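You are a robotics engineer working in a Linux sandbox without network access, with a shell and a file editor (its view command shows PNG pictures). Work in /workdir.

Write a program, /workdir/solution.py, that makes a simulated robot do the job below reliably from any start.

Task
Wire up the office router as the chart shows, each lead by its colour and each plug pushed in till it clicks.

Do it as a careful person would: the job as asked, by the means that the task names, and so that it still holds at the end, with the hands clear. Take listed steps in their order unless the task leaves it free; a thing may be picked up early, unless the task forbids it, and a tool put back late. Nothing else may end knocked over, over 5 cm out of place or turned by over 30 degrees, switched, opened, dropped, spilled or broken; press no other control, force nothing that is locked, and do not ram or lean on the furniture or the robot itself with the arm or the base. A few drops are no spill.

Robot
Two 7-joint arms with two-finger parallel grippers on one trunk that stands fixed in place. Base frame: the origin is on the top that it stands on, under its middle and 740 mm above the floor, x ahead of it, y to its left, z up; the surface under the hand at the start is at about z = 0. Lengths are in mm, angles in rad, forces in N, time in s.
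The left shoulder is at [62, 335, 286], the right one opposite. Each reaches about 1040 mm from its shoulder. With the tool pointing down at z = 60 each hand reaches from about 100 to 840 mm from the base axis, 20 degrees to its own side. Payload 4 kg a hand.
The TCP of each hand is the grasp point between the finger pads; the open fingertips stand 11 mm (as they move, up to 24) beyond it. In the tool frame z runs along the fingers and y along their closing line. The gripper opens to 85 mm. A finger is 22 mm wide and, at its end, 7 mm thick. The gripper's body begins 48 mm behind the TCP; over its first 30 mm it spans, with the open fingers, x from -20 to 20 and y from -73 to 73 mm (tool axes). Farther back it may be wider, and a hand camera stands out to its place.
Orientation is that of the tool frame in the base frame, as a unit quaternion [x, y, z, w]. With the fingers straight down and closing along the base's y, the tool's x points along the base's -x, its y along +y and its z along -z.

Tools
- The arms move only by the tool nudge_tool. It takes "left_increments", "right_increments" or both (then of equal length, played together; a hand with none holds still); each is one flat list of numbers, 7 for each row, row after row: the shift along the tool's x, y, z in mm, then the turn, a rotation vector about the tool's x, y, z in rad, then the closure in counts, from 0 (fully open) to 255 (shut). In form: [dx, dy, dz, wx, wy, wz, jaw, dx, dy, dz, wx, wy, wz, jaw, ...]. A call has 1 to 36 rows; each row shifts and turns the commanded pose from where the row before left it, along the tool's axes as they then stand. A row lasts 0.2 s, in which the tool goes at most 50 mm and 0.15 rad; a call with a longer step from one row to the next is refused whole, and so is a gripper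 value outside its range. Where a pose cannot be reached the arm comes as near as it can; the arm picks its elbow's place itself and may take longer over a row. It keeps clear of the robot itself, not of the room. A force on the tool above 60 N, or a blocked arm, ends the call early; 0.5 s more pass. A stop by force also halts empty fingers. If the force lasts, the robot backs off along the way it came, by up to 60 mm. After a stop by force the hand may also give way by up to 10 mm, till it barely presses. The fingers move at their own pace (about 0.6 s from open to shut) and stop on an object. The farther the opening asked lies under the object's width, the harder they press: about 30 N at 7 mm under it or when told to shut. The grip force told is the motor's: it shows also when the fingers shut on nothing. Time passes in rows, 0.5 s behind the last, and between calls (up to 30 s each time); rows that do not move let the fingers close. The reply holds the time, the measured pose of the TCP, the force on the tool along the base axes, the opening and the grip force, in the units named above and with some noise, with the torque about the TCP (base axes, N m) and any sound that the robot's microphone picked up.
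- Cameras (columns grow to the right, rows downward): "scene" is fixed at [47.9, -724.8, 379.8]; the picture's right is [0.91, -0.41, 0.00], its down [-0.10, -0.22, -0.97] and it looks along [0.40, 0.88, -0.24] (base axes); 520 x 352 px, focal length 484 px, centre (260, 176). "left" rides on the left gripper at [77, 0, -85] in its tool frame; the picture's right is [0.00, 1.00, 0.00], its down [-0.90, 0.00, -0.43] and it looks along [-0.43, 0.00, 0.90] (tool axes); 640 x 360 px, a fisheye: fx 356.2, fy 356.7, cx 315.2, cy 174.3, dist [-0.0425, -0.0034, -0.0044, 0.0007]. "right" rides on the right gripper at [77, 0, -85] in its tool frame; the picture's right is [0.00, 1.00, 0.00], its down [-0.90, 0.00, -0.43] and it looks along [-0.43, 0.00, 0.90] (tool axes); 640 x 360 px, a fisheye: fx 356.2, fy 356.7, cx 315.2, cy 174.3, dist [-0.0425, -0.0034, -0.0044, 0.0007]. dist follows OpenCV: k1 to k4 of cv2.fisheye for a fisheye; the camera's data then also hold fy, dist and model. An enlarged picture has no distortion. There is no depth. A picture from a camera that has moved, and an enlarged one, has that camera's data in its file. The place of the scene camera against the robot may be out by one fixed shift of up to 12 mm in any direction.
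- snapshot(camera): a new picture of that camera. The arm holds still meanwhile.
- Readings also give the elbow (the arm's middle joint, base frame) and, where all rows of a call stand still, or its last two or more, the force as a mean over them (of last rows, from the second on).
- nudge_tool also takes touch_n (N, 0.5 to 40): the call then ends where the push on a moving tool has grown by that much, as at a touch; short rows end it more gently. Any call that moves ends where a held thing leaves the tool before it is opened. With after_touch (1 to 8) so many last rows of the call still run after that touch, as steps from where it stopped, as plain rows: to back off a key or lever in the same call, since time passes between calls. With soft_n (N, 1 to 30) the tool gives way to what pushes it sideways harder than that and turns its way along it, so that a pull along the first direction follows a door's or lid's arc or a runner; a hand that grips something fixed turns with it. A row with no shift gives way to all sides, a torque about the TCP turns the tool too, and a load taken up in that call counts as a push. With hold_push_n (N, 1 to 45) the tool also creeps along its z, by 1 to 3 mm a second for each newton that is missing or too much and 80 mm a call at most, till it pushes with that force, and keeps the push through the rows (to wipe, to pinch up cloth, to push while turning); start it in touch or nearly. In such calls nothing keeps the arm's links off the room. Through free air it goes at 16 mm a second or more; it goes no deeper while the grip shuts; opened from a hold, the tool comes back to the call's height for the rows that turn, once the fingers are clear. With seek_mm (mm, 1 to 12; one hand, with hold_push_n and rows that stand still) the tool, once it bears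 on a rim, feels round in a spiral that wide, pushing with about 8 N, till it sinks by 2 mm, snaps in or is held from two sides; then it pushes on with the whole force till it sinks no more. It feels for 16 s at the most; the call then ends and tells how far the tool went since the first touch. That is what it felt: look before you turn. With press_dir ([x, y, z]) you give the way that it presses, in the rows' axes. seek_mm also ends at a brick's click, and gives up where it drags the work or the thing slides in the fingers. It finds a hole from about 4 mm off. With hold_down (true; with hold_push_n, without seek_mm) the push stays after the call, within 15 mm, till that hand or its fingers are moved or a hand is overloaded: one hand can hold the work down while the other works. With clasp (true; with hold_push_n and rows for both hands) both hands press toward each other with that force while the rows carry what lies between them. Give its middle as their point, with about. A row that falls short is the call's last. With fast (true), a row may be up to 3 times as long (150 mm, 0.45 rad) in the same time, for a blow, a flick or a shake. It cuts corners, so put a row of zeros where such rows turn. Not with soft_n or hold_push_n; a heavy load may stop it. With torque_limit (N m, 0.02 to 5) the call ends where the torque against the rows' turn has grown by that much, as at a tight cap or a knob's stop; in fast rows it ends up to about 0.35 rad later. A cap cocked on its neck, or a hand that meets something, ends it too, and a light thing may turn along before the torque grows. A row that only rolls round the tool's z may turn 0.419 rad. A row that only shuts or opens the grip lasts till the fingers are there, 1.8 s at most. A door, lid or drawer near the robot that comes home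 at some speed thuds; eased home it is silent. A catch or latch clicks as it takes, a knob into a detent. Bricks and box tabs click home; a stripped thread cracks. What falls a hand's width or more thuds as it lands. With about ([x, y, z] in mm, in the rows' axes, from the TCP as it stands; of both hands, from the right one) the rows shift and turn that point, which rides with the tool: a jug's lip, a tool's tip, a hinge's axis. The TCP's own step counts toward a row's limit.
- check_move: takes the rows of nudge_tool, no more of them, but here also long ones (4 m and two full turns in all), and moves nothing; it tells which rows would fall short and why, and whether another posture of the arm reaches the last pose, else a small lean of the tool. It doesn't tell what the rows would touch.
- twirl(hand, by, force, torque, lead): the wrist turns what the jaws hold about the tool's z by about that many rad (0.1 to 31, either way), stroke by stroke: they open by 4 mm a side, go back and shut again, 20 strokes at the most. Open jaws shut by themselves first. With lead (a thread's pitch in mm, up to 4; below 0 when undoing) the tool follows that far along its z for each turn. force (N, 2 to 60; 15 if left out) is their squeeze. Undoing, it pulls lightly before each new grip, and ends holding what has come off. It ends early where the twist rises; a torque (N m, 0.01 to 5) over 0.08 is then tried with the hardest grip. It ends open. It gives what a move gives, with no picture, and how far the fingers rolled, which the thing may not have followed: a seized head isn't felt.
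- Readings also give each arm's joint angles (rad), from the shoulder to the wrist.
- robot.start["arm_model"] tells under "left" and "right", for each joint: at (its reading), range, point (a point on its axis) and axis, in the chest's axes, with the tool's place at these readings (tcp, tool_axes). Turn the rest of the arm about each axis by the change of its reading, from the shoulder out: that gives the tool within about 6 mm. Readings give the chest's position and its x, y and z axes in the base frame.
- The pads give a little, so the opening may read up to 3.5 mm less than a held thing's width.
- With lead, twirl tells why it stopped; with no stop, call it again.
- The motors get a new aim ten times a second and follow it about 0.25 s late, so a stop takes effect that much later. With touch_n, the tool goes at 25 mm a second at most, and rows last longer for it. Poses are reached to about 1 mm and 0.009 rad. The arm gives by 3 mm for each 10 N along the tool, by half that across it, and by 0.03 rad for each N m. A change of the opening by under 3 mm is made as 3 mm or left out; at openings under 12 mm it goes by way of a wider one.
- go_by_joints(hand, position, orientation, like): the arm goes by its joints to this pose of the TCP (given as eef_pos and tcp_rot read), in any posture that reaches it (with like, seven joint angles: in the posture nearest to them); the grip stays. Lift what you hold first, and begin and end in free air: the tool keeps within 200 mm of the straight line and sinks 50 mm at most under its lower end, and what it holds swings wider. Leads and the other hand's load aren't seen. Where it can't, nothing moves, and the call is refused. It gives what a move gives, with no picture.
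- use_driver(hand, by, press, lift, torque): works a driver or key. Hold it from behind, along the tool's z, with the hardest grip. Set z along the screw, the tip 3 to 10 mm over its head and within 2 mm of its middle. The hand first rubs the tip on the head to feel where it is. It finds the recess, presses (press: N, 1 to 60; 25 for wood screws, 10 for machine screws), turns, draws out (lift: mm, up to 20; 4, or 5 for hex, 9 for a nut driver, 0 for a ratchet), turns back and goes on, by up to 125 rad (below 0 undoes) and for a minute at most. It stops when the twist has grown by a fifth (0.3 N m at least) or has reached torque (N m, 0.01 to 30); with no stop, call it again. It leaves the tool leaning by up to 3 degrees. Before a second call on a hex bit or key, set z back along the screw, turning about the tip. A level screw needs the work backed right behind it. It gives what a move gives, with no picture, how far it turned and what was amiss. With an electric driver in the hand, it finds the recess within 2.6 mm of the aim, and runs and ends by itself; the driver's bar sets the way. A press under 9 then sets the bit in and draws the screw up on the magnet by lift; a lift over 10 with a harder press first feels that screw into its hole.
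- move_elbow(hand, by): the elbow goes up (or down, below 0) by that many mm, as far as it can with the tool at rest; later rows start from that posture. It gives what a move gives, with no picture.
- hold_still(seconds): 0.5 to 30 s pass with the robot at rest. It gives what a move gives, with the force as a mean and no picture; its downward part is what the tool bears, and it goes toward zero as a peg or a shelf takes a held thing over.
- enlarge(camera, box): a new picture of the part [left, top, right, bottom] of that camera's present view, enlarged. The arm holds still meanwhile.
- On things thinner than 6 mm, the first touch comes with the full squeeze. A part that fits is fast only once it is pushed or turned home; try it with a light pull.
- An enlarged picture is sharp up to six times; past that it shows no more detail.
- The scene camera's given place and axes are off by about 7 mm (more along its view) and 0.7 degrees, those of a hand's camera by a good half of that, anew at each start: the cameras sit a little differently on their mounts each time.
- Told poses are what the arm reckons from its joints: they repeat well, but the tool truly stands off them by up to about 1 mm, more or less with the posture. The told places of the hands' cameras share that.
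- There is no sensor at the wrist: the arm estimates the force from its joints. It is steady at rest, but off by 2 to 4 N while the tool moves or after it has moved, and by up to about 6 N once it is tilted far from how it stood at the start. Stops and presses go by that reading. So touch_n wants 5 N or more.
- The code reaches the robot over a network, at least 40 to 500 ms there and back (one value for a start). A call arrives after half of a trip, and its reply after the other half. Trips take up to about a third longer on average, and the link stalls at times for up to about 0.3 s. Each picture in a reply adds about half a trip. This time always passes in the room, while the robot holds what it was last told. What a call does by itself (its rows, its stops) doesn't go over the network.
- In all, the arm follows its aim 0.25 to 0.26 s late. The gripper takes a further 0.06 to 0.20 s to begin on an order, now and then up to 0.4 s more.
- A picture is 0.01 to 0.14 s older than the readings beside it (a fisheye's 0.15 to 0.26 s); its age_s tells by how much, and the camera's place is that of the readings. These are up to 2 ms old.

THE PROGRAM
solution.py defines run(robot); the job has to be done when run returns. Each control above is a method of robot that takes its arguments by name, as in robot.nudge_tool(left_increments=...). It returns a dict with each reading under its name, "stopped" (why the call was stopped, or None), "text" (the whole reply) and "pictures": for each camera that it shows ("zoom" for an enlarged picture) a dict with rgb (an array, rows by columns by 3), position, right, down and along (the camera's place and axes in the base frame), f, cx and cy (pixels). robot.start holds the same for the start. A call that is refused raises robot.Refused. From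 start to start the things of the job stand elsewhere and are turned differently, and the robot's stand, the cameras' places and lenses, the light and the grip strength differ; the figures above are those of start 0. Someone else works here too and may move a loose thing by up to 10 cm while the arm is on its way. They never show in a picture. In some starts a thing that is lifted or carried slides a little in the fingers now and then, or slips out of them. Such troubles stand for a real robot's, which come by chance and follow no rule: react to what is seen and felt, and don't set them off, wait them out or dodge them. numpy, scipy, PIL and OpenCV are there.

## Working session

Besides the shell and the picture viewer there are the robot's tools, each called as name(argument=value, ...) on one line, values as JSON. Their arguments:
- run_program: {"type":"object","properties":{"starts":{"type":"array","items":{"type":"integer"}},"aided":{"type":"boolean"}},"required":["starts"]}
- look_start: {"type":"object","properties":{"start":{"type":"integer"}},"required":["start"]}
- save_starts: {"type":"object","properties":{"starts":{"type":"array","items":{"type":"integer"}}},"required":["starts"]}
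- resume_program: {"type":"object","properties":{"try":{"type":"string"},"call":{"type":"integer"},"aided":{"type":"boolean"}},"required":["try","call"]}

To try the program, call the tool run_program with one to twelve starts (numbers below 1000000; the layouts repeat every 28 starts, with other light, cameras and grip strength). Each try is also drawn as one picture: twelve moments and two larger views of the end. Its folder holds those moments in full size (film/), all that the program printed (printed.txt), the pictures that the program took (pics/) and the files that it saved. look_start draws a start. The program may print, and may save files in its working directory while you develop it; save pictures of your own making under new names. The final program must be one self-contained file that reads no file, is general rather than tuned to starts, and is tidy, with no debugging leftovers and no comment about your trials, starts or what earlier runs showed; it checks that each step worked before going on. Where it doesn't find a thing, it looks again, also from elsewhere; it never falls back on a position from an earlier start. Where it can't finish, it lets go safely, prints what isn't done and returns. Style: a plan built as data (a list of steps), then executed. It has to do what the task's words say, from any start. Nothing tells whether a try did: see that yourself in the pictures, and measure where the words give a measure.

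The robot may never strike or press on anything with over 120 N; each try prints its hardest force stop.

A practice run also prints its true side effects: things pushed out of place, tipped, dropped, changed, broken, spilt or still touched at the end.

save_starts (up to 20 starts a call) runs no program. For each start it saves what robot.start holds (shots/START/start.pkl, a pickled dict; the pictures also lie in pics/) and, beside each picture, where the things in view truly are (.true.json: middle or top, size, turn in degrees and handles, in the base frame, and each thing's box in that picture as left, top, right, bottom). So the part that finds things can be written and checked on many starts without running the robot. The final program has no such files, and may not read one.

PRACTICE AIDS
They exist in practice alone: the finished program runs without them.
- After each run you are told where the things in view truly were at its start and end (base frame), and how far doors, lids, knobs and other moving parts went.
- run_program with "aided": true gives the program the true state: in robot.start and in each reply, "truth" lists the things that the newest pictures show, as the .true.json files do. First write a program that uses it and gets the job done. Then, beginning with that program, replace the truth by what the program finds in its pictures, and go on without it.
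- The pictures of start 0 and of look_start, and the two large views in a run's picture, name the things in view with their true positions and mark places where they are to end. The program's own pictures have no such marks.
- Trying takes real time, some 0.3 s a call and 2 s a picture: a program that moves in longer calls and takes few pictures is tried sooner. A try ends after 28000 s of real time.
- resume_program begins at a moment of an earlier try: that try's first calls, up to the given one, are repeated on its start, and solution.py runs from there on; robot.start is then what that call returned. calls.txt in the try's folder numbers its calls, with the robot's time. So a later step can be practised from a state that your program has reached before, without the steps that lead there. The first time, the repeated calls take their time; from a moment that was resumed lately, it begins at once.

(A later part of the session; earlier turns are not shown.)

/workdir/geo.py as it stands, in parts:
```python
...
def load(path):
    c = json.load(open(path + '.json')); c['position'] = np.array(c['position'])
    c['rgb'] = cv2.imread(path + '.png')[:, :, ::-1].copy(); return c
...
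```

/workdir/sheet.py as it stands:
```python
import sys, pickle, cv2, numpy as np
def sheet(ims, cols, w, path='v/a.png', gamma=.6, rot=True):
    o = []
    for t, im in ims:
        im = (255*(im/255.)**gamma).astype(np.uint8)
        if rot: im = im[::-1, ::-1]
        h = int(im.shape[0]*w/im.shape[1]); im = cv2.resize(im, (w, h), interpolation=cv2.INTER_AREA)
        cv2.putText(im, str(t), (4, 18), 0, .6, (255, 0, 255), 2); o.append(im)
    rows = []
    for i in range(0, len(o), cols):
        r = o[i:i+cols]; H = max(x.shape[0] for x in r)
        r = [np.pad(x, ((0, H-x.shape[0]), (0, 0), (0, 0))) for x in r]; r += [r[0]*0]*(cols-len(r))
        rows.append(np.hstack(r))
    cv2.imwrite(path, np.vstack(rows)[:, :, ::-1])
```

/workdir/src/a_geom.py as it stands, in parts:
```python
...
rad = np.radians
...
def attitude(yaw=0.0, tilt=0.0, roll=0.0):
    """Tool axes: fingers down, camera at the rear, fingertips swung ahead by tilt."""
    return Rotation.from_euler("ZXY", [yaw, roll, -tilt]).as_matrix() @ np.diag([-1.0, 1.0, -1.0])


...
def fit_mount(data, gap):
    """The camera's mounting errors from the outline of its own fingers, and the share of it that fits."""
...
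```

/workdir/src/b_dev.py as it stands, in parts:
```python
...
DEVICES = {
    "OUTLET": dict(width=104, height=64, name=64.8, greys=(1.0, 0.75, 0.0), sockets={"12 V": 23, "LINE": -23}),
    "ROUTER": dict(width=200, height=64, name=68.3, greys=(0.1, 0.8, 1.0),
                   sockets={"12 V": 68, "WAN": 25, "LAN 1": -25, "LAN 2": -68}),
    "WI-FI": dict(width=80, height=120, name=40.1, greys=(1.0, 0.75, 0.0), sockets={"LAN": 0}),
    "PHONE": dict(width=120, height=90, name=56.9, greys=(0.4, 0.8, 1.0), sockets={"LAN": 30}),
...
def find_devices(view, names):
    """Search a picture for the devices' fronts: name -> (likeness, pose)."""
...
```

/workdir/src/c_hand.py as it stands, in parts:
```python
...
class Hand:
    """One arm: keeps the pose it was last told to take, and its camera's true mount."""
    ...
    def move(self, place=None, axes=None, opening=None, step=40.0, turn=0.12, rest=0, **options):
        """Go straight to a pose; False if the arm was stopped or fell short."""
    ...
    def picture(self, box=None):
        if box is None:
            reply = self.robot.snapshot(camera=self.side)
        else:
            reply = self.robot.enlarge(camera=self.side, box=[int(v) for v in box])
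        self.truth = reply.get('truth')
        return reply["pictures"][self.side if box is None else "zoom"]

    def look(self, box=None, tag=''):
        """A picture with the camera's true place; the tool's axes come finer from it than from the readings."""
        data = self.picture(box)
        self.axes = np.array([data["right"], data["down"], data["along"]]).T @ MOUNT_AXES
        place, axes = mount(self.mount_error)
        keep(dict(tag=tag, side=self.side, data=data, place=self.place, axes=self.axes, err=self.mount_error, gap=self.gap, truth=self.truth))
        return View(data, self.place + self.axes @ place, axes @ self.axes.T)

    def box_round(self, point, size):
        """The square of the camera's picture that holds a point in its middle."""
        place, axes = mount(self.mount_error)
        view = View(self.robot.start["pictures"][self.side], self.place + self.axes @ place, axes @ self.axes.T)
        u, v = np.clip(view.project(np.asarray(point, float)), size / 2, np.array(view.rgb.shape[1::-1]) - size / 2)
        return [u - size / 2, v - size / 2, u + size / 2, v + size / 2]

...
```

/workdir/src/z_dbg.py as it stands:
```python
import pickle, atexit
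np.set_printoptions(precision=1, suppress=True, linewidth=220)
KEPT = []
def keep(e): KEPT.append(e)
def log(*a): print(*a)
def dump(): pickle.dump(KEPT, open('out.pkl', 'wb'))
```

View /workdir/runs/009_start0/film.png

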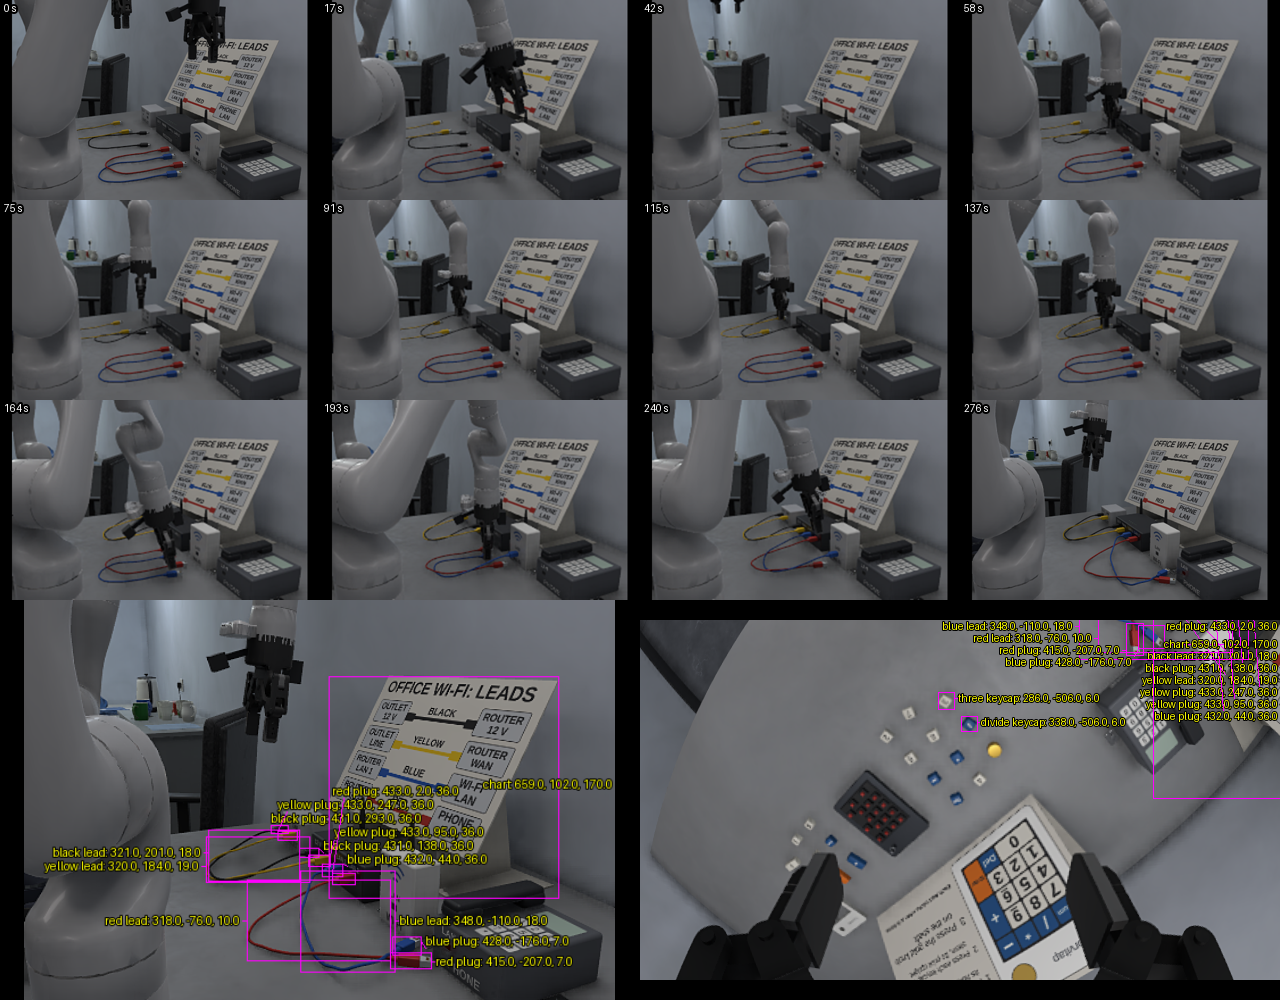

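```bash
cd /workdir && python3 -c "
import pickle
from sheet import sheet
K=pickle.load(open('runs/009_start0/out.pkl','rb'))
print([ (i,k['tag']) for i,k in enumerate(K)])
S=[(str(i),k['data']['rgb']) for i,k in enumerate(K) if k['tag']=='survey']
sheet(S,3,640)
for i,k in enumerate(K):
    if k['tag']=='survey':
        print(i,[(t['name'][:3],t['centre'],t['yaw'],t['tilt']) for t in k['truth'] if 'plug' in t['name']])
"
```

```text
[(0, 'dev'), (1, 'dev'), (2, 'dev'), (3, 'dev'), (4, 'dev'), (5, 'dev'), (6, 'survey'), (7, 'hover'), (8, 'grip'), (9, 'held'), (10, 'survey'), (11, 'hover'), (12, 'grip'), (13, 'held'), (14, 'survey'), (15, 'hover'), (16, 'grip'), (17, 'held'), (18, 'survey'), (19, 'hover'), (20, 'grip'), (21, 'held'), (22, 'survey'), (23, 'hover'), (24, 'grip'), (25, 'held'), (26, 'survey'), (27, 'hover'), (28, 'grip'), (29, 'held'), (30, 'survey'), (31, 'hover'), (32, 'grip'), (33, 'held'), (34, 'survey'), (35, 'hover'), (36, 'grip'), (37, 'held'), (38, 'survey'), (39, 'survey')]
6 [('bla', [392.0, 164.0, 7.0], -110.0, 90), ('bla', [356.0, 61.0, 7.0], -110.0, 90), ('yel', [337.0, 315.0, 7.0], -87.0, 90), ('yel', [339.0, 204.0, 7.0], -90.0, 89), ('blu', [389.0, -48.0, 7.0], -97.0, 90), ('blu', [354.0, -145.0, 7.0], -103.0, 90), ('red', [405.0, 2.0, 7.0], -96.0, 90), ('red', [393.0, -107.0, 7.0], -98.0, 90)]
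10 [('bla', [392.0, 165.0, 7.0], -113.0, 90), ('bla', [431.0, 138.0, 36.0], -90.0, 90), ('yel', [337.0, 315.0, 7.0], -87.0, 90), ('yel', [339.0, 204.0, 7.0], -90.0, 90), ('blu', [389.0, -48.0, 7.0], -97.0, 90), ('blu', [354.0, -145.0, 7.0], -103.0, 90), ('red', [405.0, 2.0, 7.0], -96.0, 90), ('red', [393.0, -107.0, 7.0], -98.0, 90)]
14 [('bla', [431.0, 293.0, 36.0], -90.0, 90), ('bla', [431.0, 138.0, 36.0], -90.0, 90), ('yel', [337.0, 315.0, 7.0], -87.0, 90), ('yel', [339.0, 206.0, 7.0], -93.0, 90), ('blu', [389.0, -48.0, 7.0], -97.0, 90), ('blu', [354.0, -145.0, 7.0], -103.0, 90), ('red', [405.0, 2.0, 7.0], -96.0, 90), ('red', [393.0, -107.0, 7.0], -98.0, 90)]
18 [('bla', [431.0, 293.0, 36.0], -90.0, 90), ('bla', [431.0, 138.0, 36.0], -90.0, 90), ('yel', [433.0, 247.0, 36.0], -90.0, 90), ('yel', [340.0, 205.0, 7.0], -87.0, 90), ('blu', [389.0, -48.0, 7.0], -97.0, 90), ('blu', [354.0, -145.0, 7.0], -103.0, 90), ('red', [405.0, 2.0, 7.0], -96.0, 90), ('red', [393.0, -107.0, 7.0], -98.0, 90)]
22 [('bla', [431.0, 293.0, 36.0], -90.0, 90), ('bla', [431.0, 138.0, 36.0], -90.0, 90), ('yel', [433.0, 247.0, 36.0], -90.0, 90), ('yel', [433.0, 95.0, 36.0], -90.0, 90), ('blu', [389.0, -48.0, 7.0], -97.0, 90), ('blu', [354.0, -145.0, 7.0], -103.0, 90), ('red', [405.0, 2.0, 7.0], -96.0, 90), ('red', [393.0, -107.0, 7.0], -98.0, 90)]
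26 [('bla', [431.0, 293.0, 36.0], -90.0, 90), ('bla', [431.0, 138.0, 36.0], -90.0, 90), ('yel', [433.0, 247.0, 36.0], -90.0, 90), ('yel', [433.0, 95.0, 36.0], -90.0, 90), ('blu', [388.0, -47.0, 7.0], -111.0, 90), ('blu', [433.0, -120.0, 36.0], -90.0, 89), ('red', [405.0, 2.0, 7.0], -96.0, 90), ('red', [393.0, -107.0, 7.0], -98.0, 90)]
30 [('bla', [431.0, 293.0, 36.0], -90.0, 90), ('bla', [431.0, 138.0, 36.0], -90.0, 90), ('yel', [433.0, 247.0, 36.0], -90.0, 90), ('yel', [433.0, 95.0, 36.0], -90.0, 90), ('blu', [433.0, 45.0, 36.0], -90.0, 90), ('blu', [433.0, -120.0, 36.0], -90.0, 89), ('red', [405.0, 2.0, 7.0], -96.0, 90), ('red', [393.0, -107.0, 7.0], -99.0, 90)]
34 [('bla', [431.0, 293.0, 36.0], -90.0, 90), ('bla', [431.0, 138.0, 36.0], -90.0, 90), ('yel', [433.0, 247.0, 36.0], -90.0, 90), ('yel', [433.0, 95.0, 36.0], -90.0, 90), ('blu', [433.0, 45.0, 36.0], -90.0, 90), ('blu', [433.0, -120.0, 36.0], -90.0, 89), ('red', [433.0, 2.0, 36.0], -90.0, 90), ('red', [393.0, -106.0, 7.0], -101.0, 90)]
38 [('bla', [431.0, 293.0, 36.0], -90.0, 90), ('bla', [431.0, 138.0, 36.0], -90.0, 90), ('yel', [433.0, 247.0, 36.0], -90.0, 90), ('yel', [433.0, 95.0, 36.0], -90.0, 90), ('blu', [432.0, 44.0, 36.0], -85.0, 90), ('blu', [428.0, -176.0, 7.0], -71.0, 88), ('red', [433.0, 2.0, 36.0], -90.0, 90), ('red', [415.0, -207.0, 7.0], -126.0, 90)]
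39 [('bla', [431.0, 293.0, 36.0], -90.0, 90), ('bla', [431.0, 138.0, 36.0], -90.0, 90), ('yel', [433.0, 247.0, 36.0], -90.0, 90), ('yel', [433.0, 95.0, 36.0], -90.0, 90), ('blu', [432.0, 44.0, 36.0], -85.0, 90), ('blu', [428.0, -176.0, 7.0], -71.0, 88), ('red', [433.0, 2.0, 36.0], -90.0, 90), ('red', [415.0, -207.0, 7.0], -126.0, 90)]
```

View /workdir/v/a.png

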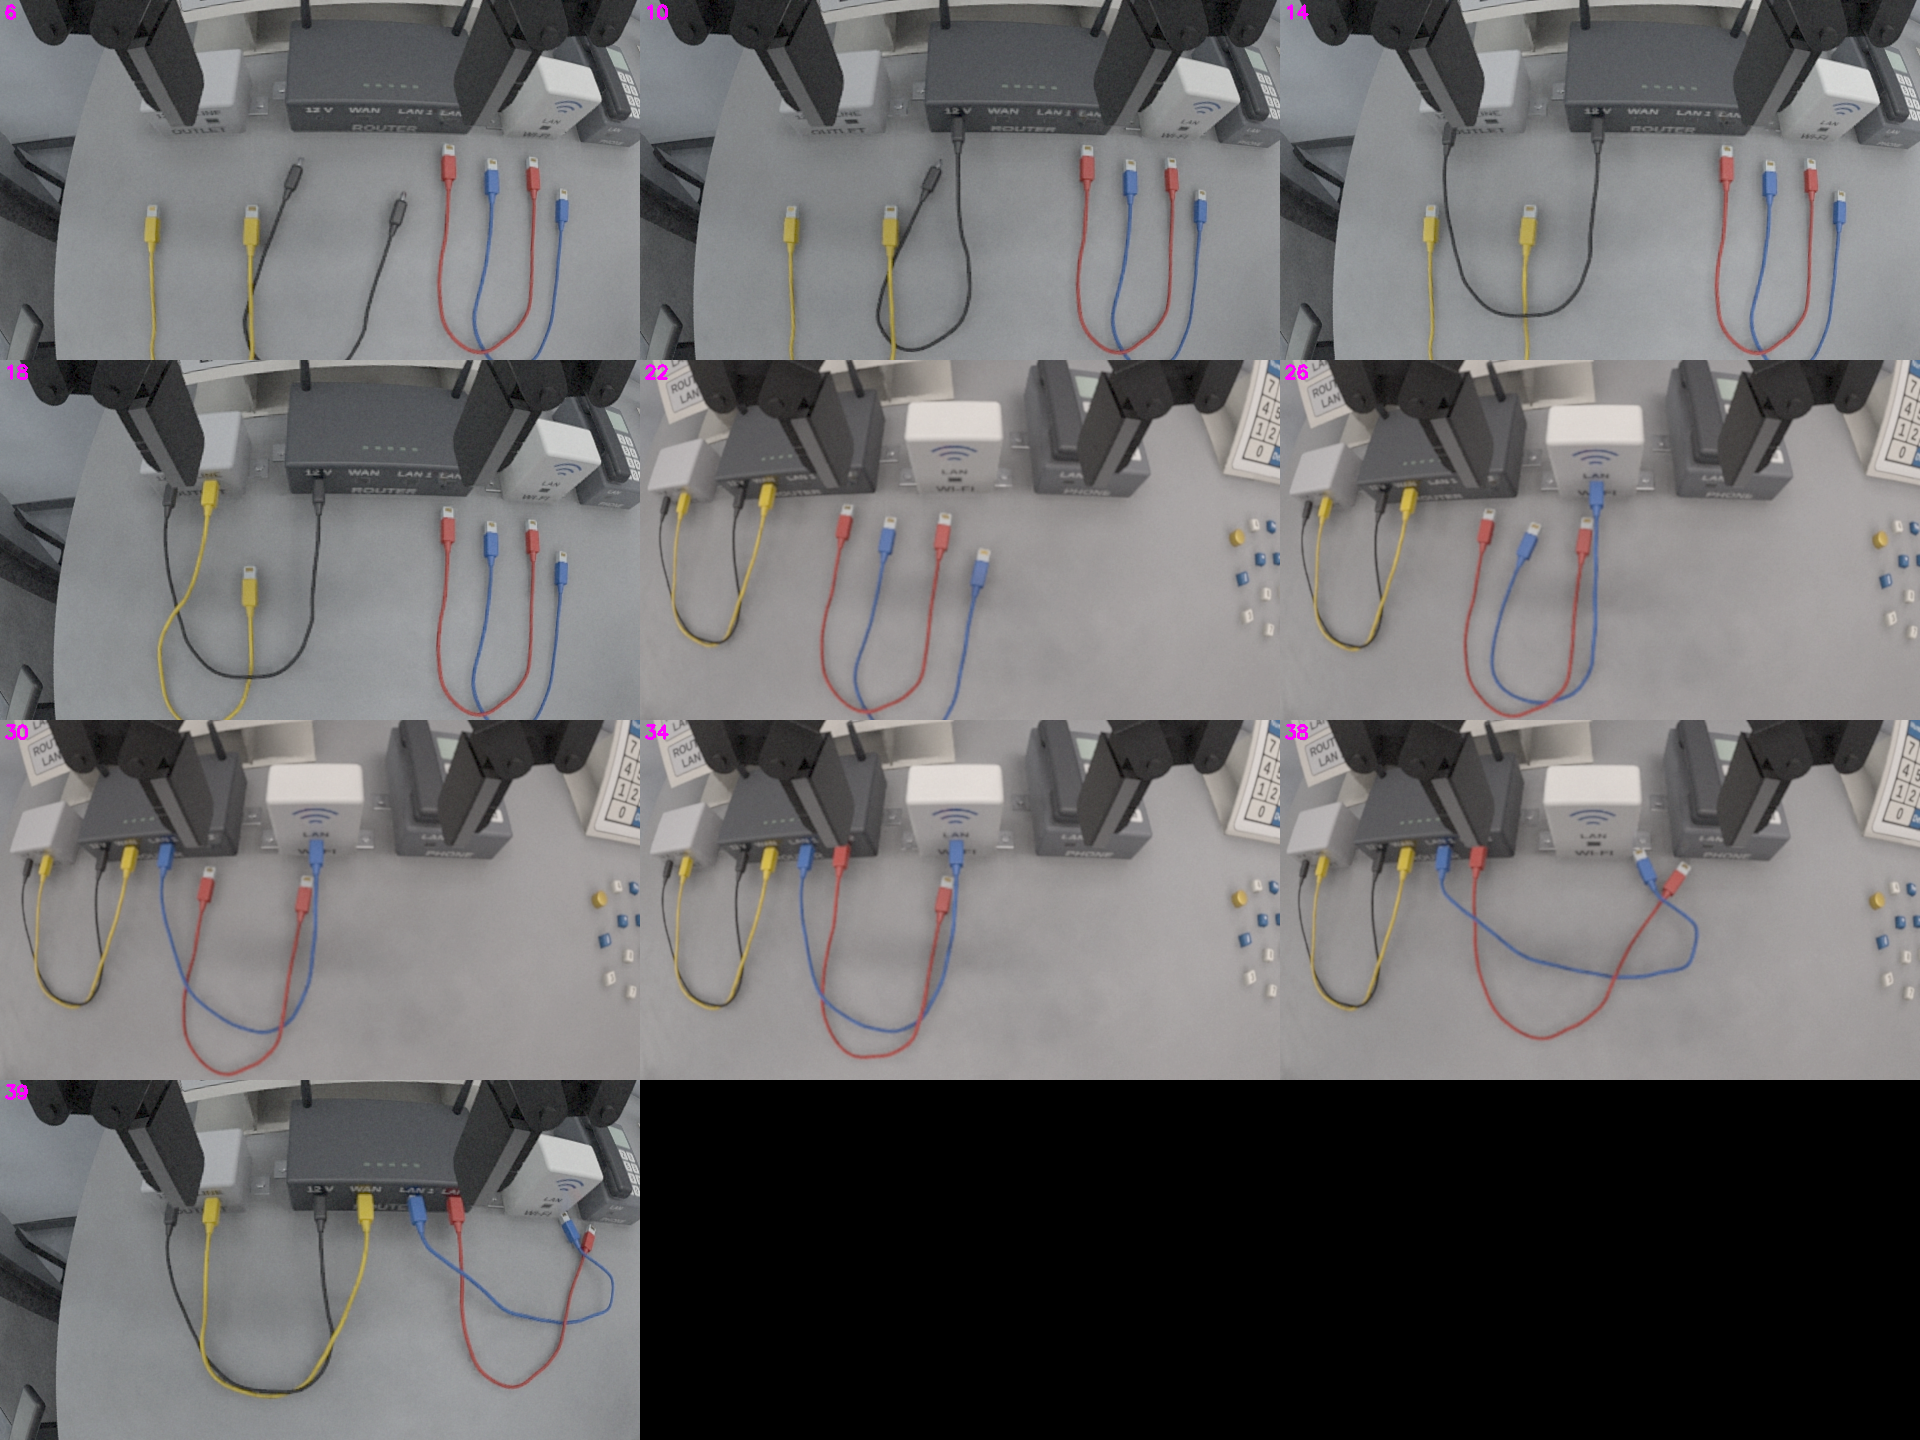

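```bash
cd /workdir && python3 -c "
import pickle
from sheet import sheet
K=pickle.load(open('runs/009_start0/out.pkl','rb'))
S=[(str(i)+k['tag'],k['data']['rgb']) for i,k in enumerate(K) if i in (7,8,9,15,16,17,23,24,25,35,36,37)]
sheet(S,6,320)
K=pickle.load(open('runs/009_start7/out.pkl','rb'))
S=[(str(i),k['data']['rgb']) for i,k in enumerate(K) if k['tag']=='survey']
sheet(S,3,640,path='v/b.png')
for i,k in enumerate(K):
    if k['tag']=='survey':
        print(i,[(t['name'][:3],t['centre'],t['yaw'],t['tilt']) for t in k['truth'] if 'plug' in t['name']])
"
```

```text
6 [('bla', [396.0, 56.0, 7.0], -105.0, 90), ('bla', [385.0, 2.0, 7.0], -91.0, 90), ('yel', [385.0, 263.0, 7.0], -71.0, 90), ('yel', [420.0, 159.0, 7.0], -73.0, 90), ('blu', [371.0, -252.0, 7.0], -80.0, 90), ('blu', [390.0, -360.0, 7.0], -80.0, 90), ('red', [412.0, -39.0, 7.0], -96.0, 90), ('red', [399.0, -148.0, 7.0], -96.0, 90)]
10 [('bla', [394.0, 57.0, 7.0], -116.0, 90), ('bla', [431.0, 88.0, 36.0], -90.0, 91), ('yel', [385.0, 263.0, 7.0], -71.0, 90), ('yel', [420.0, 159.0, 7.0], -73.0, 90), ('blu', [371.0, -252.0, 7.0], -80.0, 90), ('blu', [390.0, -360.0, 7.0], -80.0, 90), ('red', [412.0, -39.0, 7.0], -96.0, 90), ('red', [399.0, -148.0, 7.0], -96.0, 90)]
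14 [('bla', [431.0, 243.0, 36.0], -90.0, 90), ('bla', [431.0, 89.0, 36.0], -92.0, 90), ('yel', [385.0, 263.0, 7.0], -75.0, 90), ('yel', [420.0, 159.0, 7.0], -73.0, 90), ('blu', [371.0, -252.0, 7.0], -80.0, 90), ('blu', [390.0, -360.0, 7.0], -80.0, 90), ('red', [412.0, -39.0, 7.0], -96.0, 90), ('red', [399.0, -148.0, 7.0], -96.0, 90)]
18 [('bla', [430.0, 244.0, 37.0], -92.0, 87), ('bla', [431.0, 89.0, 36.0], -92.0, 90), ('yel', [433.0, 197.0, 36.0], -90.0, 90), ('yel', [420.0, 159.0, 7.0], -67.0, 90), ('blu', [371.0, -252.0, 7.0], -80.0, 90), ('blu', [390.0, -360.0, 7.0], -80.0, 90), ('red', [412.0, -39.0, 7.0], -96.0, 90), ('red', [399.0, -148.0, 7.0], -96.0, 90)]
22 [('bla', [429.0, 243.0, 37.0], -89.0, 89), ('bla', [431.0, 87.0, 36.0], -88.0, 90), ('yel', [433.0, 197.0, 36.0], -90.0, 90), ('yel', [433.0, 45.0, 36.0], -90.0, 90), ('blu', [371.0, -252.0, 7.0], -80.0, 90), ('blu', [390.0, -360.0, 7.0], -80.0, 90), ('red', [412.0, -39.0, 7.0], -96.0, 90), ('red', [399.0, -148.0, 7.0], -96.0, 90)]
26 [('bla', [429.0, 243.0, 37.0], -89.0, 89), ('bla', [431.0, 87.0, 36.0], -88.0, 90), ('yel', [433.0, 197.0, 36.0], -90.0, 90), ('yel', [433.0, 45.0, 36.0], -90.0, 90), ('blu', [370.0, -245.0, 7.0], -145.0, 90), ('blu', [433.0, -170.0, 36.0], -90.0, 90), ('red', [412.0, -39.0, 7.0], -96.0, 90), ('red', [399.0, -148.0, 7.0], -96.0, 90)]
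30 [('bla', [429.0, 243.0, 37.0], -89.0, 89), ('bla', [431.0, 87.0, 36.0], -88.0, 90), ('yel', [433.0, 197.0, 36.0], -90.0, 90), ('yel', [433.0, 45.0, 36.0], -90.0, 90), ('blu', [433.0, -5.0, 36.0], -90.0, 90), ('blu', [433.0, -170.0, 36.0], -90.0, 90), ('red', [400.0, -27.0, 7.0], -124.0, 90), ('red', [399.0, -147.0, 7.0], -111.0, 90)]
34 [('bla', [429.0, 243.0, 37.0], -89.0, 89), ('bla', [431.0, 87.0, 36.0], -88.0, 90), ('yel', [433.0, 197.0, 36.0], -90.0, 90), ('yel', [433.0, 45.0, 36.0], -90.0, 90), ('blu', [432.0, -6.0, 35.0], -87.0, 92), ('blu', [433.0, -170.0, 36.0], -90.0, 90), ('red', [401.0, -27.0, 7.0], -124.0, 90), ('red', [399.0, -147.0, 7.0], -111.0, 90)]
38 [('bla', [429.0, 243.0, 37.0], -89.0, 89), ('bla', [431.0, 87.0, 36.0], -88.0, 90), ('yel', [433.0, 197.0, 36.0], -90.0, 90), ('yel', [433.0, 45.0, 36.0], -90.0, 90), ('blu', [431.0, -7.0, 35.0], -85.0, 93), ('blu', [433.0, -170.0, 36.0], -90.0, 90), ('red', [401.0, -27.0, 7.0], -124.0, 90), ('red', [399.0, -147.0, 7.0], -111.0, 90)]
39 [('bla', [429.0, 243.0, 37.0], -89.0, 89), ('bla', [431.0, 87.0, 36.0], -88.0, 90), ('yel', [433.0, 197.0, 36.0], -90.0, 90), ('yel', [433.0, 45.0, 36.0], -90.0, 90), ('blu', [431.0, -7.0, 35.0], -85.0, 93), ('blu', [433.0, -170.0, 36.0], -90.0, 90), ('red', [401.0, -27.0, 7.0], -124.0, 90), ('red', [399.0, -147.0, 7.0], -111.0, 90)]
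```

View /workdir/v/a.png

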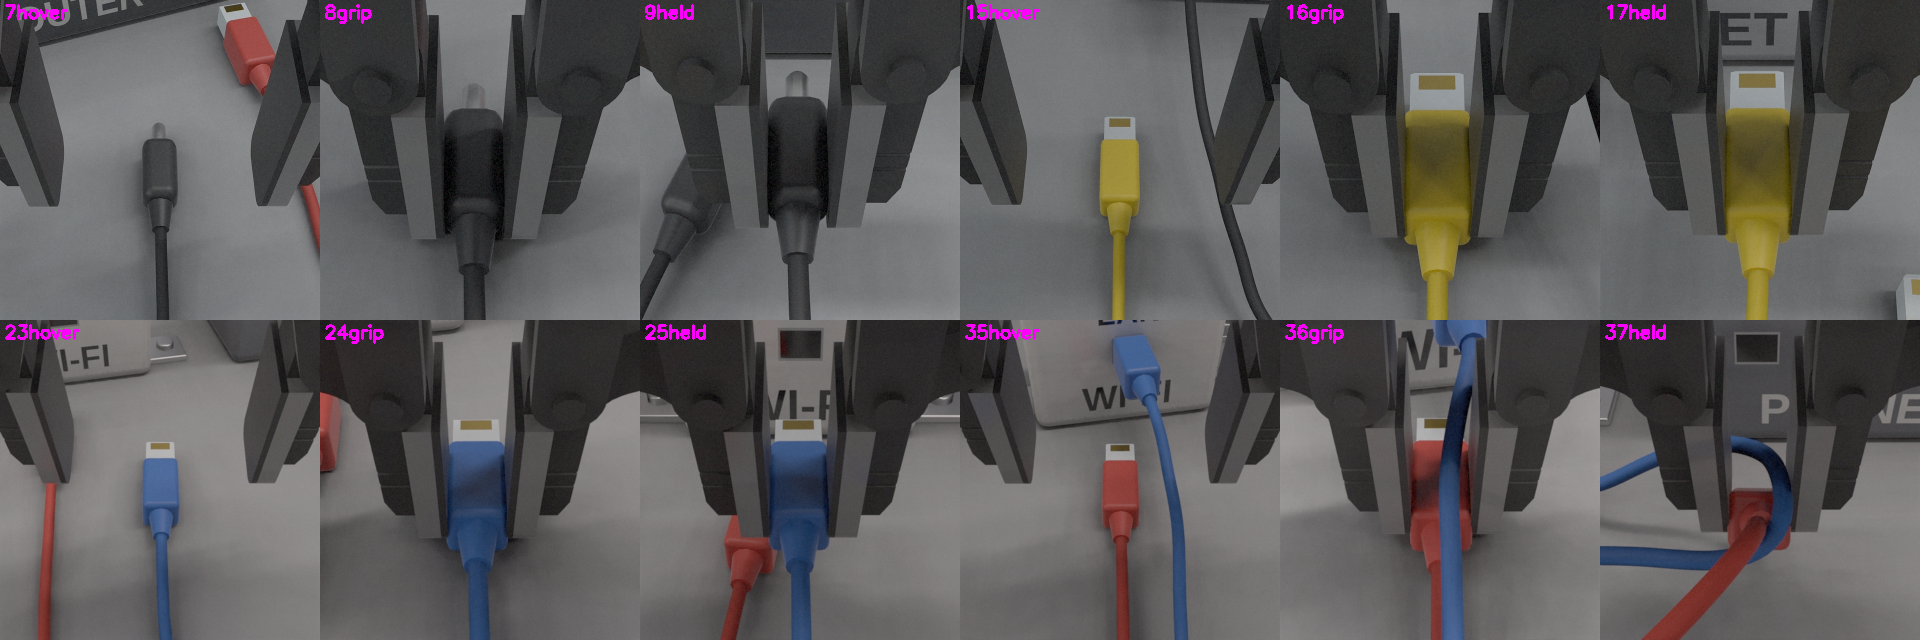

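View /workdir/v/b.png

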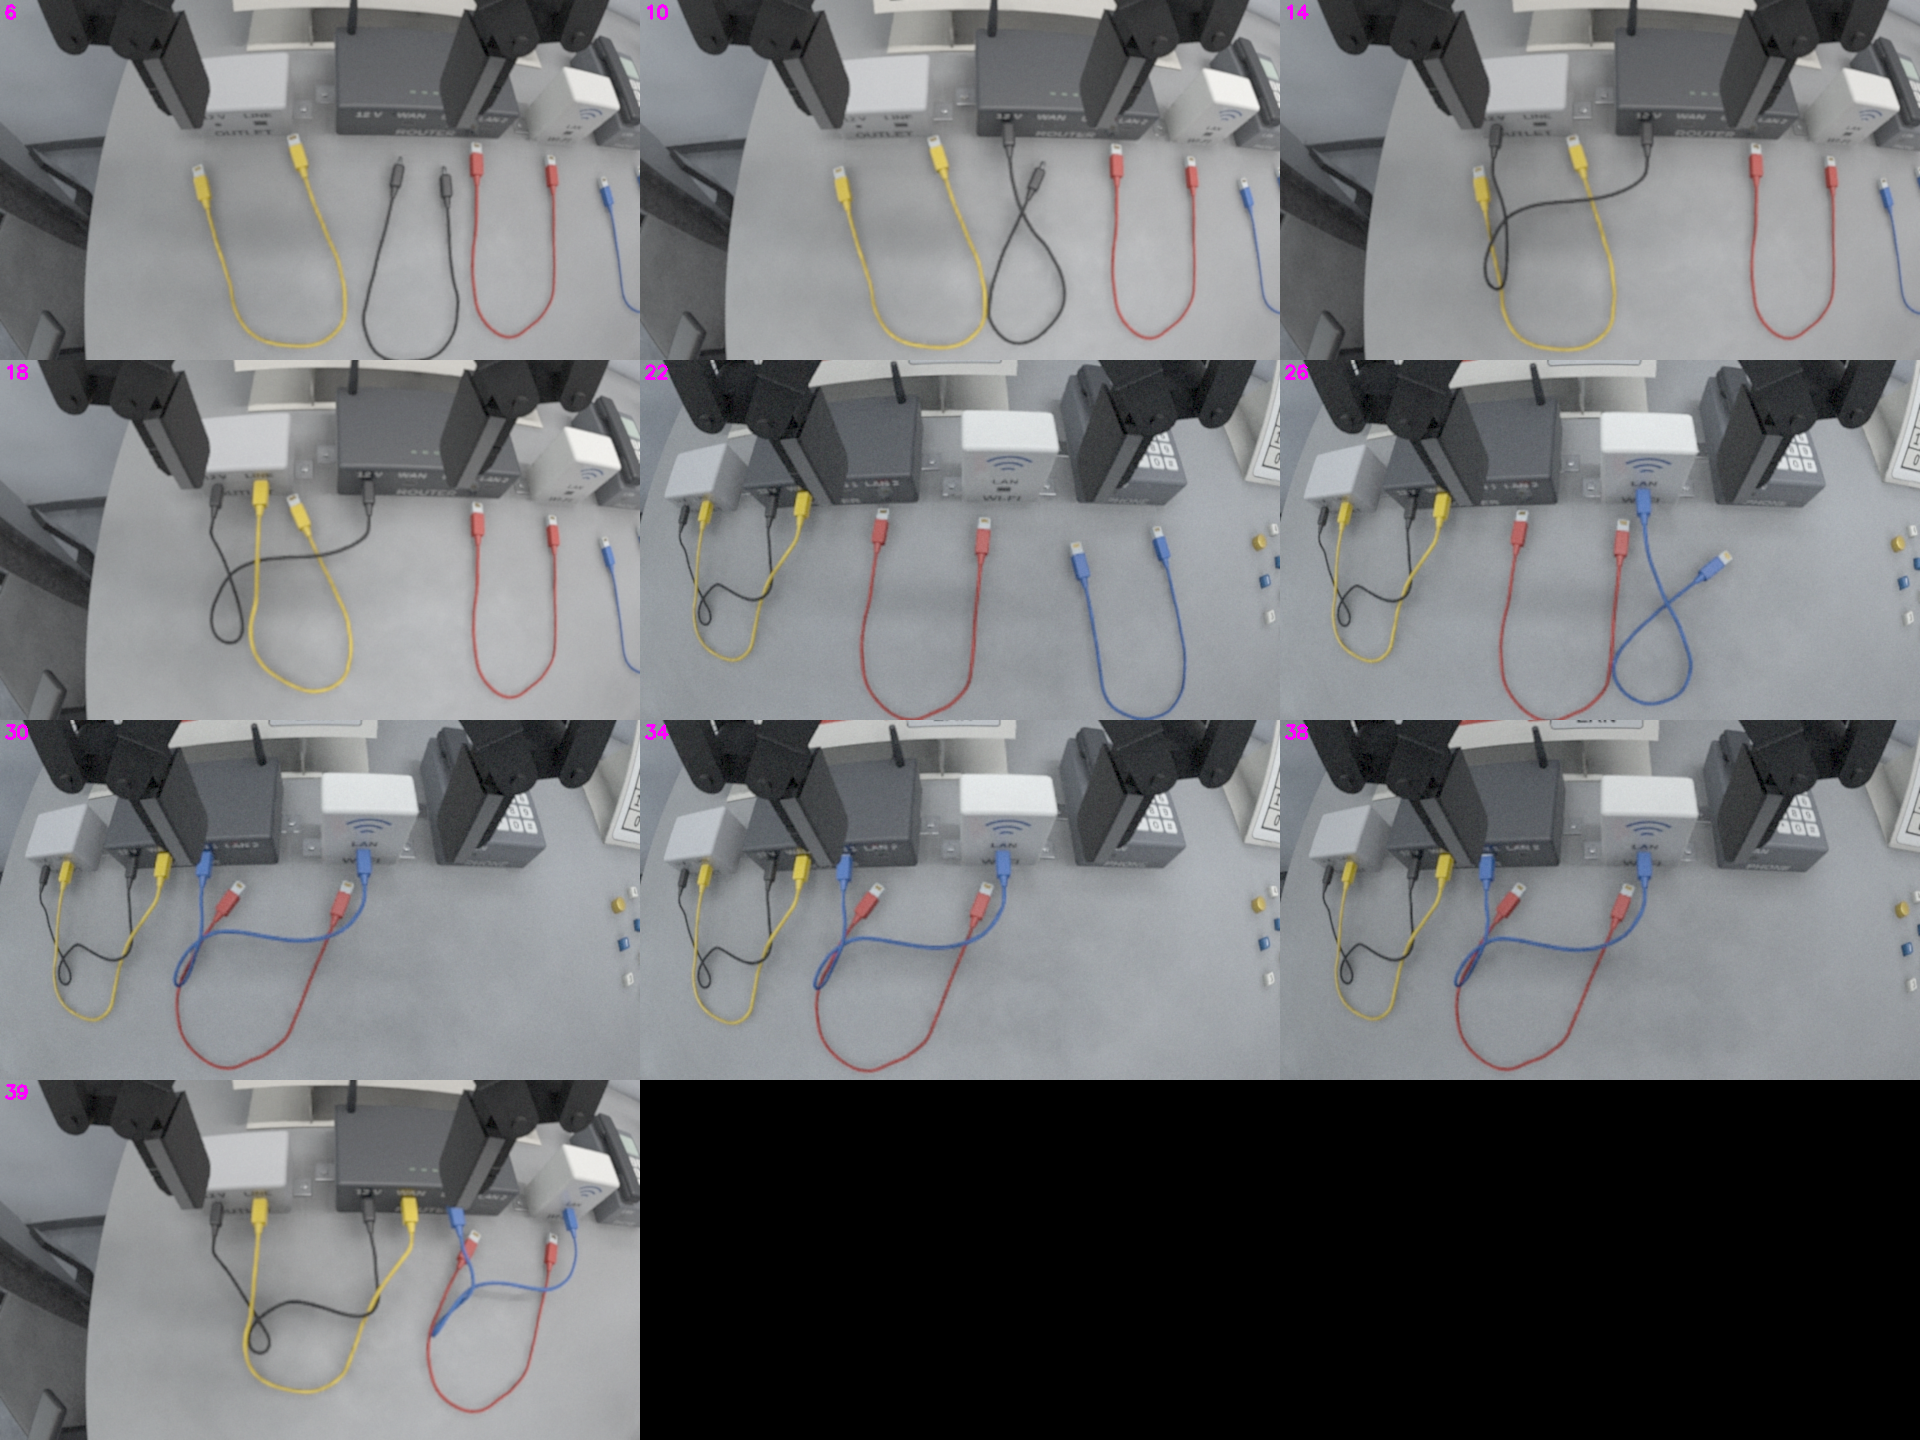

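```bash
cd /workdir && ls shots/0 shots/0/* | head -30; cat base.py; python3 -c "
import json,glob
for s in range(28):
    seen={}
    for f in glob.glob(f'shots/{s}/**/*.true.json',recursive=True)+glob.glob(f'shots/{s}/*.true.json'):
        d=json.load(open(f))
        d=d if isinstance(d,list) else d.get('things',d)
        for t in d:
            if 'plug' in t['name'] or 'chart' in t['name']: seen[(t['name'],tuple(t['centre']))]=t
    out=[]
    for c in 'black','yellow','blue','red':
        out.append(c[:3]+' '+' '.join('(%3d,%4d,%3d)'%(k[1][0],k[1][1],t['yaw']+90) for k,t in sorted(seen.items(),key=lambda kv:-kv[0][1][1]) if k[0]==c+' plug'))
    print('%2d'%s,' | '.join(out),[k[1][:2] for k in seen if k[0]=='chart'])
"
```

```text
shots/0/start.pkl

shots/0:
pics
start.pkl

shots/0/pics:
000_left.json
000_left.png
000_left.true.json
000_right.json
000_right.png
000_right.true.json
000_scene.json
000_scene.png
000_scene.true.json
import numpy as np, cv2, pickle, time
from scipy.spatial.transform import Rotation as Rot
np.set_printoptions(precision=1, suppress=True, linewidth=200)
d = np.radians
def attitude(yaw=0.0, tilt=0.0, roll=0.0):
    down = np.diag([-1.0, 1.0, -1.0])
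    return Rot.from_euler('ZXY', [yaw, roll, -tilt]).as_matrix() @ down
out = []
class Arm:
    def __init__(self, robot, side):
        self.robot, self.side = robot, side
        self.jaw = 0
        self.read(robot.start)
        self.ap, self.aR = self.p, self.R
    def read(self, r):
        self.r = r
        s = self.side
        self.p = np.array(r[s + '_eef_pos'], float)
        self.R = Rot.from_quat(r[s + '_tcp_rot']).as_matrix()
        self.force = np.array(r[s + '_wrist_force'], float)
        self.gap = r[s + '_finger_gap']
    def rows(self, p, R, jaw, step=40, turn=0.12):
        rv = Rot.from_matrix(self.aR.T @ R).as_rotvec()
        n = max(1, int(np.ceil(max(np.linalg.norm(p - self.ap) / step, np.linalg.norm(rv) / turn))))
        out = []
        for i in range(n):
            Ri = self.aR @ Rot.from_rotvec(rv * i / n).as_matrix()
            out += [*(Ri.T @ (p - self.ap) / n), *(rv / n), jaw]
        return [float(v) for v in out]
    def send(self, rows, **kw):
        r = self.robot.nudge_tool(**{self.side + '_increments': rows}, **kw)
        self.read(r)
        return r
    def move(self, p=None, R=None, jaw=None, step=40, turn=0.12, **kw):
        if jaw is not None: self.jaw = jaw
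        p = self.ap if p is None else np.array(p, float)
        R = self.aR if R is None else R
        r = self.send(self.rows(p, R, self.jaw, step, turn), **kw)
        self.ap, self.aR = p, R
        if r['stopped'] or 'out of reach' in r['text']:
            self.ap = self.p
            if not r['stopped']: self.aR = self.R; print('SHORT', p, self.p)
        return r
    def settle(self, p, tol=0.4, n=4):
        p = np.array(p, float)
        for i in range(n):
            e = p - self.p
            if np.abs(e[1:]).max() < tol: break
            self.ap = self.ap - .7 * e; self.move(self.ap + .7 * e)
        self.ap = p
def shot(A, tag, box=None):
    r = A.robot.snapshot(camera=A.side) if box is None else A.robot.enlarge(camera=A.side, box=box)
    out.append(dict(tag=tag, side=A.side, r=r, last=A.r))
    return r
def show(A, tag):
    r = A.r
    print(tag, A.p, A.force, r[A.side + '_ft_torque'], A.gap, r[A.side + '_gripper_force'], (r['stopped'] or '')[:40], {k: v for k, v in r.items() if not k.startswith(('left', 'right', 'chest', 'text', 'truth', 'pictures', 'stopped'))})
 0 bla (392, 164,-20) (356,  61,-20) | yel (337, 315,  3) (339, 204,  0) | blu (389, -48, -7) (354,-145,-13) | red (405,   2, -6) (393,-107, -8) [(659.0, 102.0)]
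 1 bla (329, 114, 31) (386,  19, 31) | yel (414, 294,-15) (386, 188,-15) | blu (284,-142,-12) (262,-250,-12) | red (398, -40, -6) (386,-150, -6) [(670.0, 155.0)]
 2 bla (361, 101,  7) (383,  -7, 11) | yel (344, 229,-31) (288, 134,-31) | blu (297,-114,-13) (273,-221,-13) | red (362,  41,-11) (334, -62,-10) [(672.0, 135.0)]
 3 bla (380,  95,-17) (347, -10,-17) | yel (241, 151, 24) (287,  51, 25) | blu (262,-133,-14) (236,-240,-14) | red (385,-105,  6) (397,-215,  6) [(655.0, 113.0)]
 4 bla (336, 106, 28) (373,  -3, 32) | yel (386, 291,  1) (388, 181,  1) | blu (291,-111, 18) (334,-215, 22) | red (341, -39, 10) (359,-148, 12) [(667.0, 126.0)]
 5 bla (373, 108,-11) (359,   2,-11) | yel (354, 156, 32) (414,  63, 33) | blu (362,-114, -9) (351,-224, -7) | red (351, -52,-30) (296,-147,-28) [(662.0, 153.0)]
 6 bla (341, 149, -9) (320,  40, -9) | yel (272, 187, 36) (336,  96, 36) | blu (315, -33, -4) (311,-144, -3) | red (392,  14,  6) (404, -96,  6) [(663.0, 102.0)]
 7 bla (396,  56,-15) (385,   2, -1) | yel (385, 263, 19) (420, 159, 17) | blu (371,-252, 10) (390,-360, 10) | red (412, -39, -6) (399,-148, -6) [(663.0, 22.0)]
 8 bla (383, -15, -3) (385,-125,  1) | yel (403, 284, -6) (391, 175, -6) | blu (309, -78,  4) (319,-188,  4) | red (385, -50,  2) (387,-160,  2) [(659.0, 86.0)]
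 9 bla (415, 133,  1) (417,  23,  1) | yel (405, 289,-22) (363, 187,-22) | blu (309,-183, 12) (332,-290, 12) | red (350,  49,  2) (353, -61,  2) [(677.0, 110.0)]
10 bla (390, 172, -3) (384,  67, -5) | yel (261, 146, 28) (313,  44, 25) | blu (398, -93, -6) (367,-206,-10) | red (332, -43, 19) (370,-144, 12) [(651.0, 83.0)]
11 bla (402, 172,-13) (377,  65,-13) | yel (294, 180,-21) (253,  78,-22) | blu (289, -75,  6) (302,-185,  7) | red (378,  27,  3) (383, -82,  3) [(651.0, 64.0)]
12 bla (326, 108, 27) (375,  10, 26) | yel (346, 252,-34) (285, 160,-34) | blu (312, -76,-18) (287,-185,-14) | red (347, -34, -9) (342,-146, -3) [(660.0, 18.0)]
13 bla (326, 113, 19) (361,   9, 19) | yel (346, 279, 12) (370, 171, 12) | blu (266,-217, 30) (321,-313, 30) | red (374, -52, 12) (396,-160, 12) [(650.0, 58.0)]
14 bla (419,  54, -3) (414, -56, -3) | yel (293, 192,-13) (268,  84,-13) | blu (382,-104,-37) (316,-193,-36) | red (316,  31, -7) (303, -78, -8) [(673.0, 3.0)]
15 bla (298, 103, 12) (359,   3, 21) | yel (419, 159,-19) (383,  55,-19) | blu (342,-125,  1) (344,-235,  1) | red (284,  65,  2) (298, -45,  9) [(661.0, 122.0)]
16 bla (406, 104, -3) (399,  -6, -3) | yel (331, 291, 28) (383, 194, 28) | blu (397, -90, -5) (388,-199, -5) | red (313,  53,-11) (295, -56,-10) [(664.0, 126.0)]
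17 bla (396, 106,-15) (368,   0,-14) | yel (343, 297, 14) (370, 190, 14) | blu (371,-227, 22) (412,-329, 22) | red (292,  36, 16) (321, -71, 16) [(666.0, 110.0)]
18 bla (334, 108, 16) (365,   3, 16) | yel (400, 290,-27) (349, 193,-27) | blu (360,-208, 25) (406,-309, 25) | red (329, -53, 19) (364,-157, 19) [(659.0, 29.0)]
19 bla (362,  96,  2) (367, -14,  3) | yel (288, 137,-11) (268,  29,-11) | blu (278,-197, 24) (322,-297, 24) | red (377,  50,  9) (394, -58,  9) [(661.0, -3.0)]
20 bla (386,  44, 18) (420, -60, 18) | yel (396, 282,  1) (398, 172,  1) | blu (295,-130,-24) (254,-233,-24) | red (312,  48, 24) (352, -54, 20) [(652.0, 28.0)]
21 bla (377, 110, -2) (381,   1, -3) | yel (247, 135, 31) (284,  24, 22) | blu (369,-110, 14) (397,-216, 14) | red (386,  48,-14) (354, -58,-10) [(656.0, 113.0)]
22 bla (402,  33, -4) (394, -76, -4) | yel (353, 296, 19) (389, 192, 19) | blu (328,-192, -7) (315,-301, -7) | red (400,-117,  2) (404,-227,  2) [(663.0, -29.0)]
23 bla (340, 154, -1) (334,  46, -2) | yel (305, 209, 21) (351, 108, 24) | blu (388,-172,  8) (403,-281,  8) | red (358,   1, 15) (387,-106, 15) [(663.0, 102.0)]
24 bla (376,   0,-25) (329, -99,-25) | yel (296, 187,  5) (305,  77,  5) | blu (382,-227,-17) (350,-332,-17) | red (357, -51,-19) (320,-155,-19) [(656.0, 27.0)]
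25 bla (401,  94,-25) (329, -14,-27) | yel (357, 148, -9) (361,  45, -6) | blu (283, -81, 10) (301,-189, 10) | red (377, -66, -4) (369,-176, -4) [(663.0, 103.0)]
26 bla (417, 167,-10) (398,  58,-10) | yel (412, 324,  3) (419, 214,  3) | blu (366,-235, -4) (348,-334, -9) | red (319, -77, 26) (365,-177, 26) [(659.0, 118.0)]
27 bla (399, 177, -8) (384,  68, -8) | yel (282, 158,-10) (263,  50,-10) | blu (351,-226, -8) (335,-335, -8) | red (380, -57, -3) (375,-167, -3) [(651.0, -22.0)]
```

```bash
cd /workdir && cat > exp2.py <<'EOF'
def park(h):
    h.move([h.aim[0], h.aim[1], max(h.aim[2], 200)])
    h.move([280, h.sign * 480, 450], attitude(h.sign * rad(45)))
def run(robot):
    try: work(robot)
    finally: dump()
def work(robot):
    L, R = Hand(robot, 'left'), Hand(robot, 'right')
    R.move([280, -480, 450], attitude(rad(-45)))
    dev = {}
    for h in (L, R):
        h.move([270, h.sign * 80, 200], attitude(0, rad(-25)), rest=1)
        h.mount_error, q = fit_mount(h.picture([140, 0, 500, 360]), h.gap); log(h.side, h.mount_error * [1, 1, 1, 57, 57, 57], q)
        if h is L:
            for y in (180, -150):
                h.move([380, h.sign * y, 150], attitude(0, rad(15)), rest=2)
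                for k, v in find_devices(h.look(tag='dev'), DEVICES).items():
                    if v[0] > dev.get(k, (.6,))[0]: dev[k] = v
            log(dev)
        for name, (_, p) in dev.items():
            if (name == 'PHONE' and h is L) or (name == 'OUTLET' and h is R): continue
            h.move([385, p[1], 110], attitude(0, rad(13)), rest=2)
            h.look(h.box_round([p[0], p[1], 36], 360 if name == 'ROUTER' else 240), tag='front ' + name)
        h.move([357, 0, 410], attitude(0, rad(-18)), rest=2)
        h.look([40, 0, 340, 300], tag='survey'); T = list(h.truth)
        h.look([300, 0, 600, 300], tag='survey'); T += h.truth
        P = {tuple(t['centre']): t for t in T if 'plug' in t['name']}
        for c, t in sorted(P.items(), key=lambda kv: kv[0][1])[:4] if h is R else sorted(P.items(), key=lambda kv: kv[0][1])[4:]:
            ok = h.move([c[0], c[1], 150], attitude(rad(t['yaw'] + 90), 0), opening=24, rest=2)
            h.look(h.box_round(c, 170), tag='close ' + t['name'])
        if h is L:
            h.move([357, 0, 410], attitude(0, rad(-18)), opening=85)
            rows = h.rows([(np.array([330., 300, 150]), attitude(rad(-90))), (np.array([330., 300, 26]), attitude(rad(-90))), (np.array([250., 330, 26]), attitude(0, .3))], 1000, 6)
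            r = robot.check_move(left_increments=[float(v) for row in rows for v in row]); log({k: v for k, v in r.items() if k != 'truth'})
            rows = h.rows([(np.array([330., 0, 150]), attitude(rad(-10)))], 1000, 6)
            r = robot.check_move(left_increments=[float(v) for row in rows for v in row]); log({k: v for k, v in r.items() if k != 'truth'})
        park(h)
EOF
cat src/a_geom.py src/z_dbg.py src/b_dev.py src/c_hand.py exp2.py > solution.py
```

```text
(no output)
```

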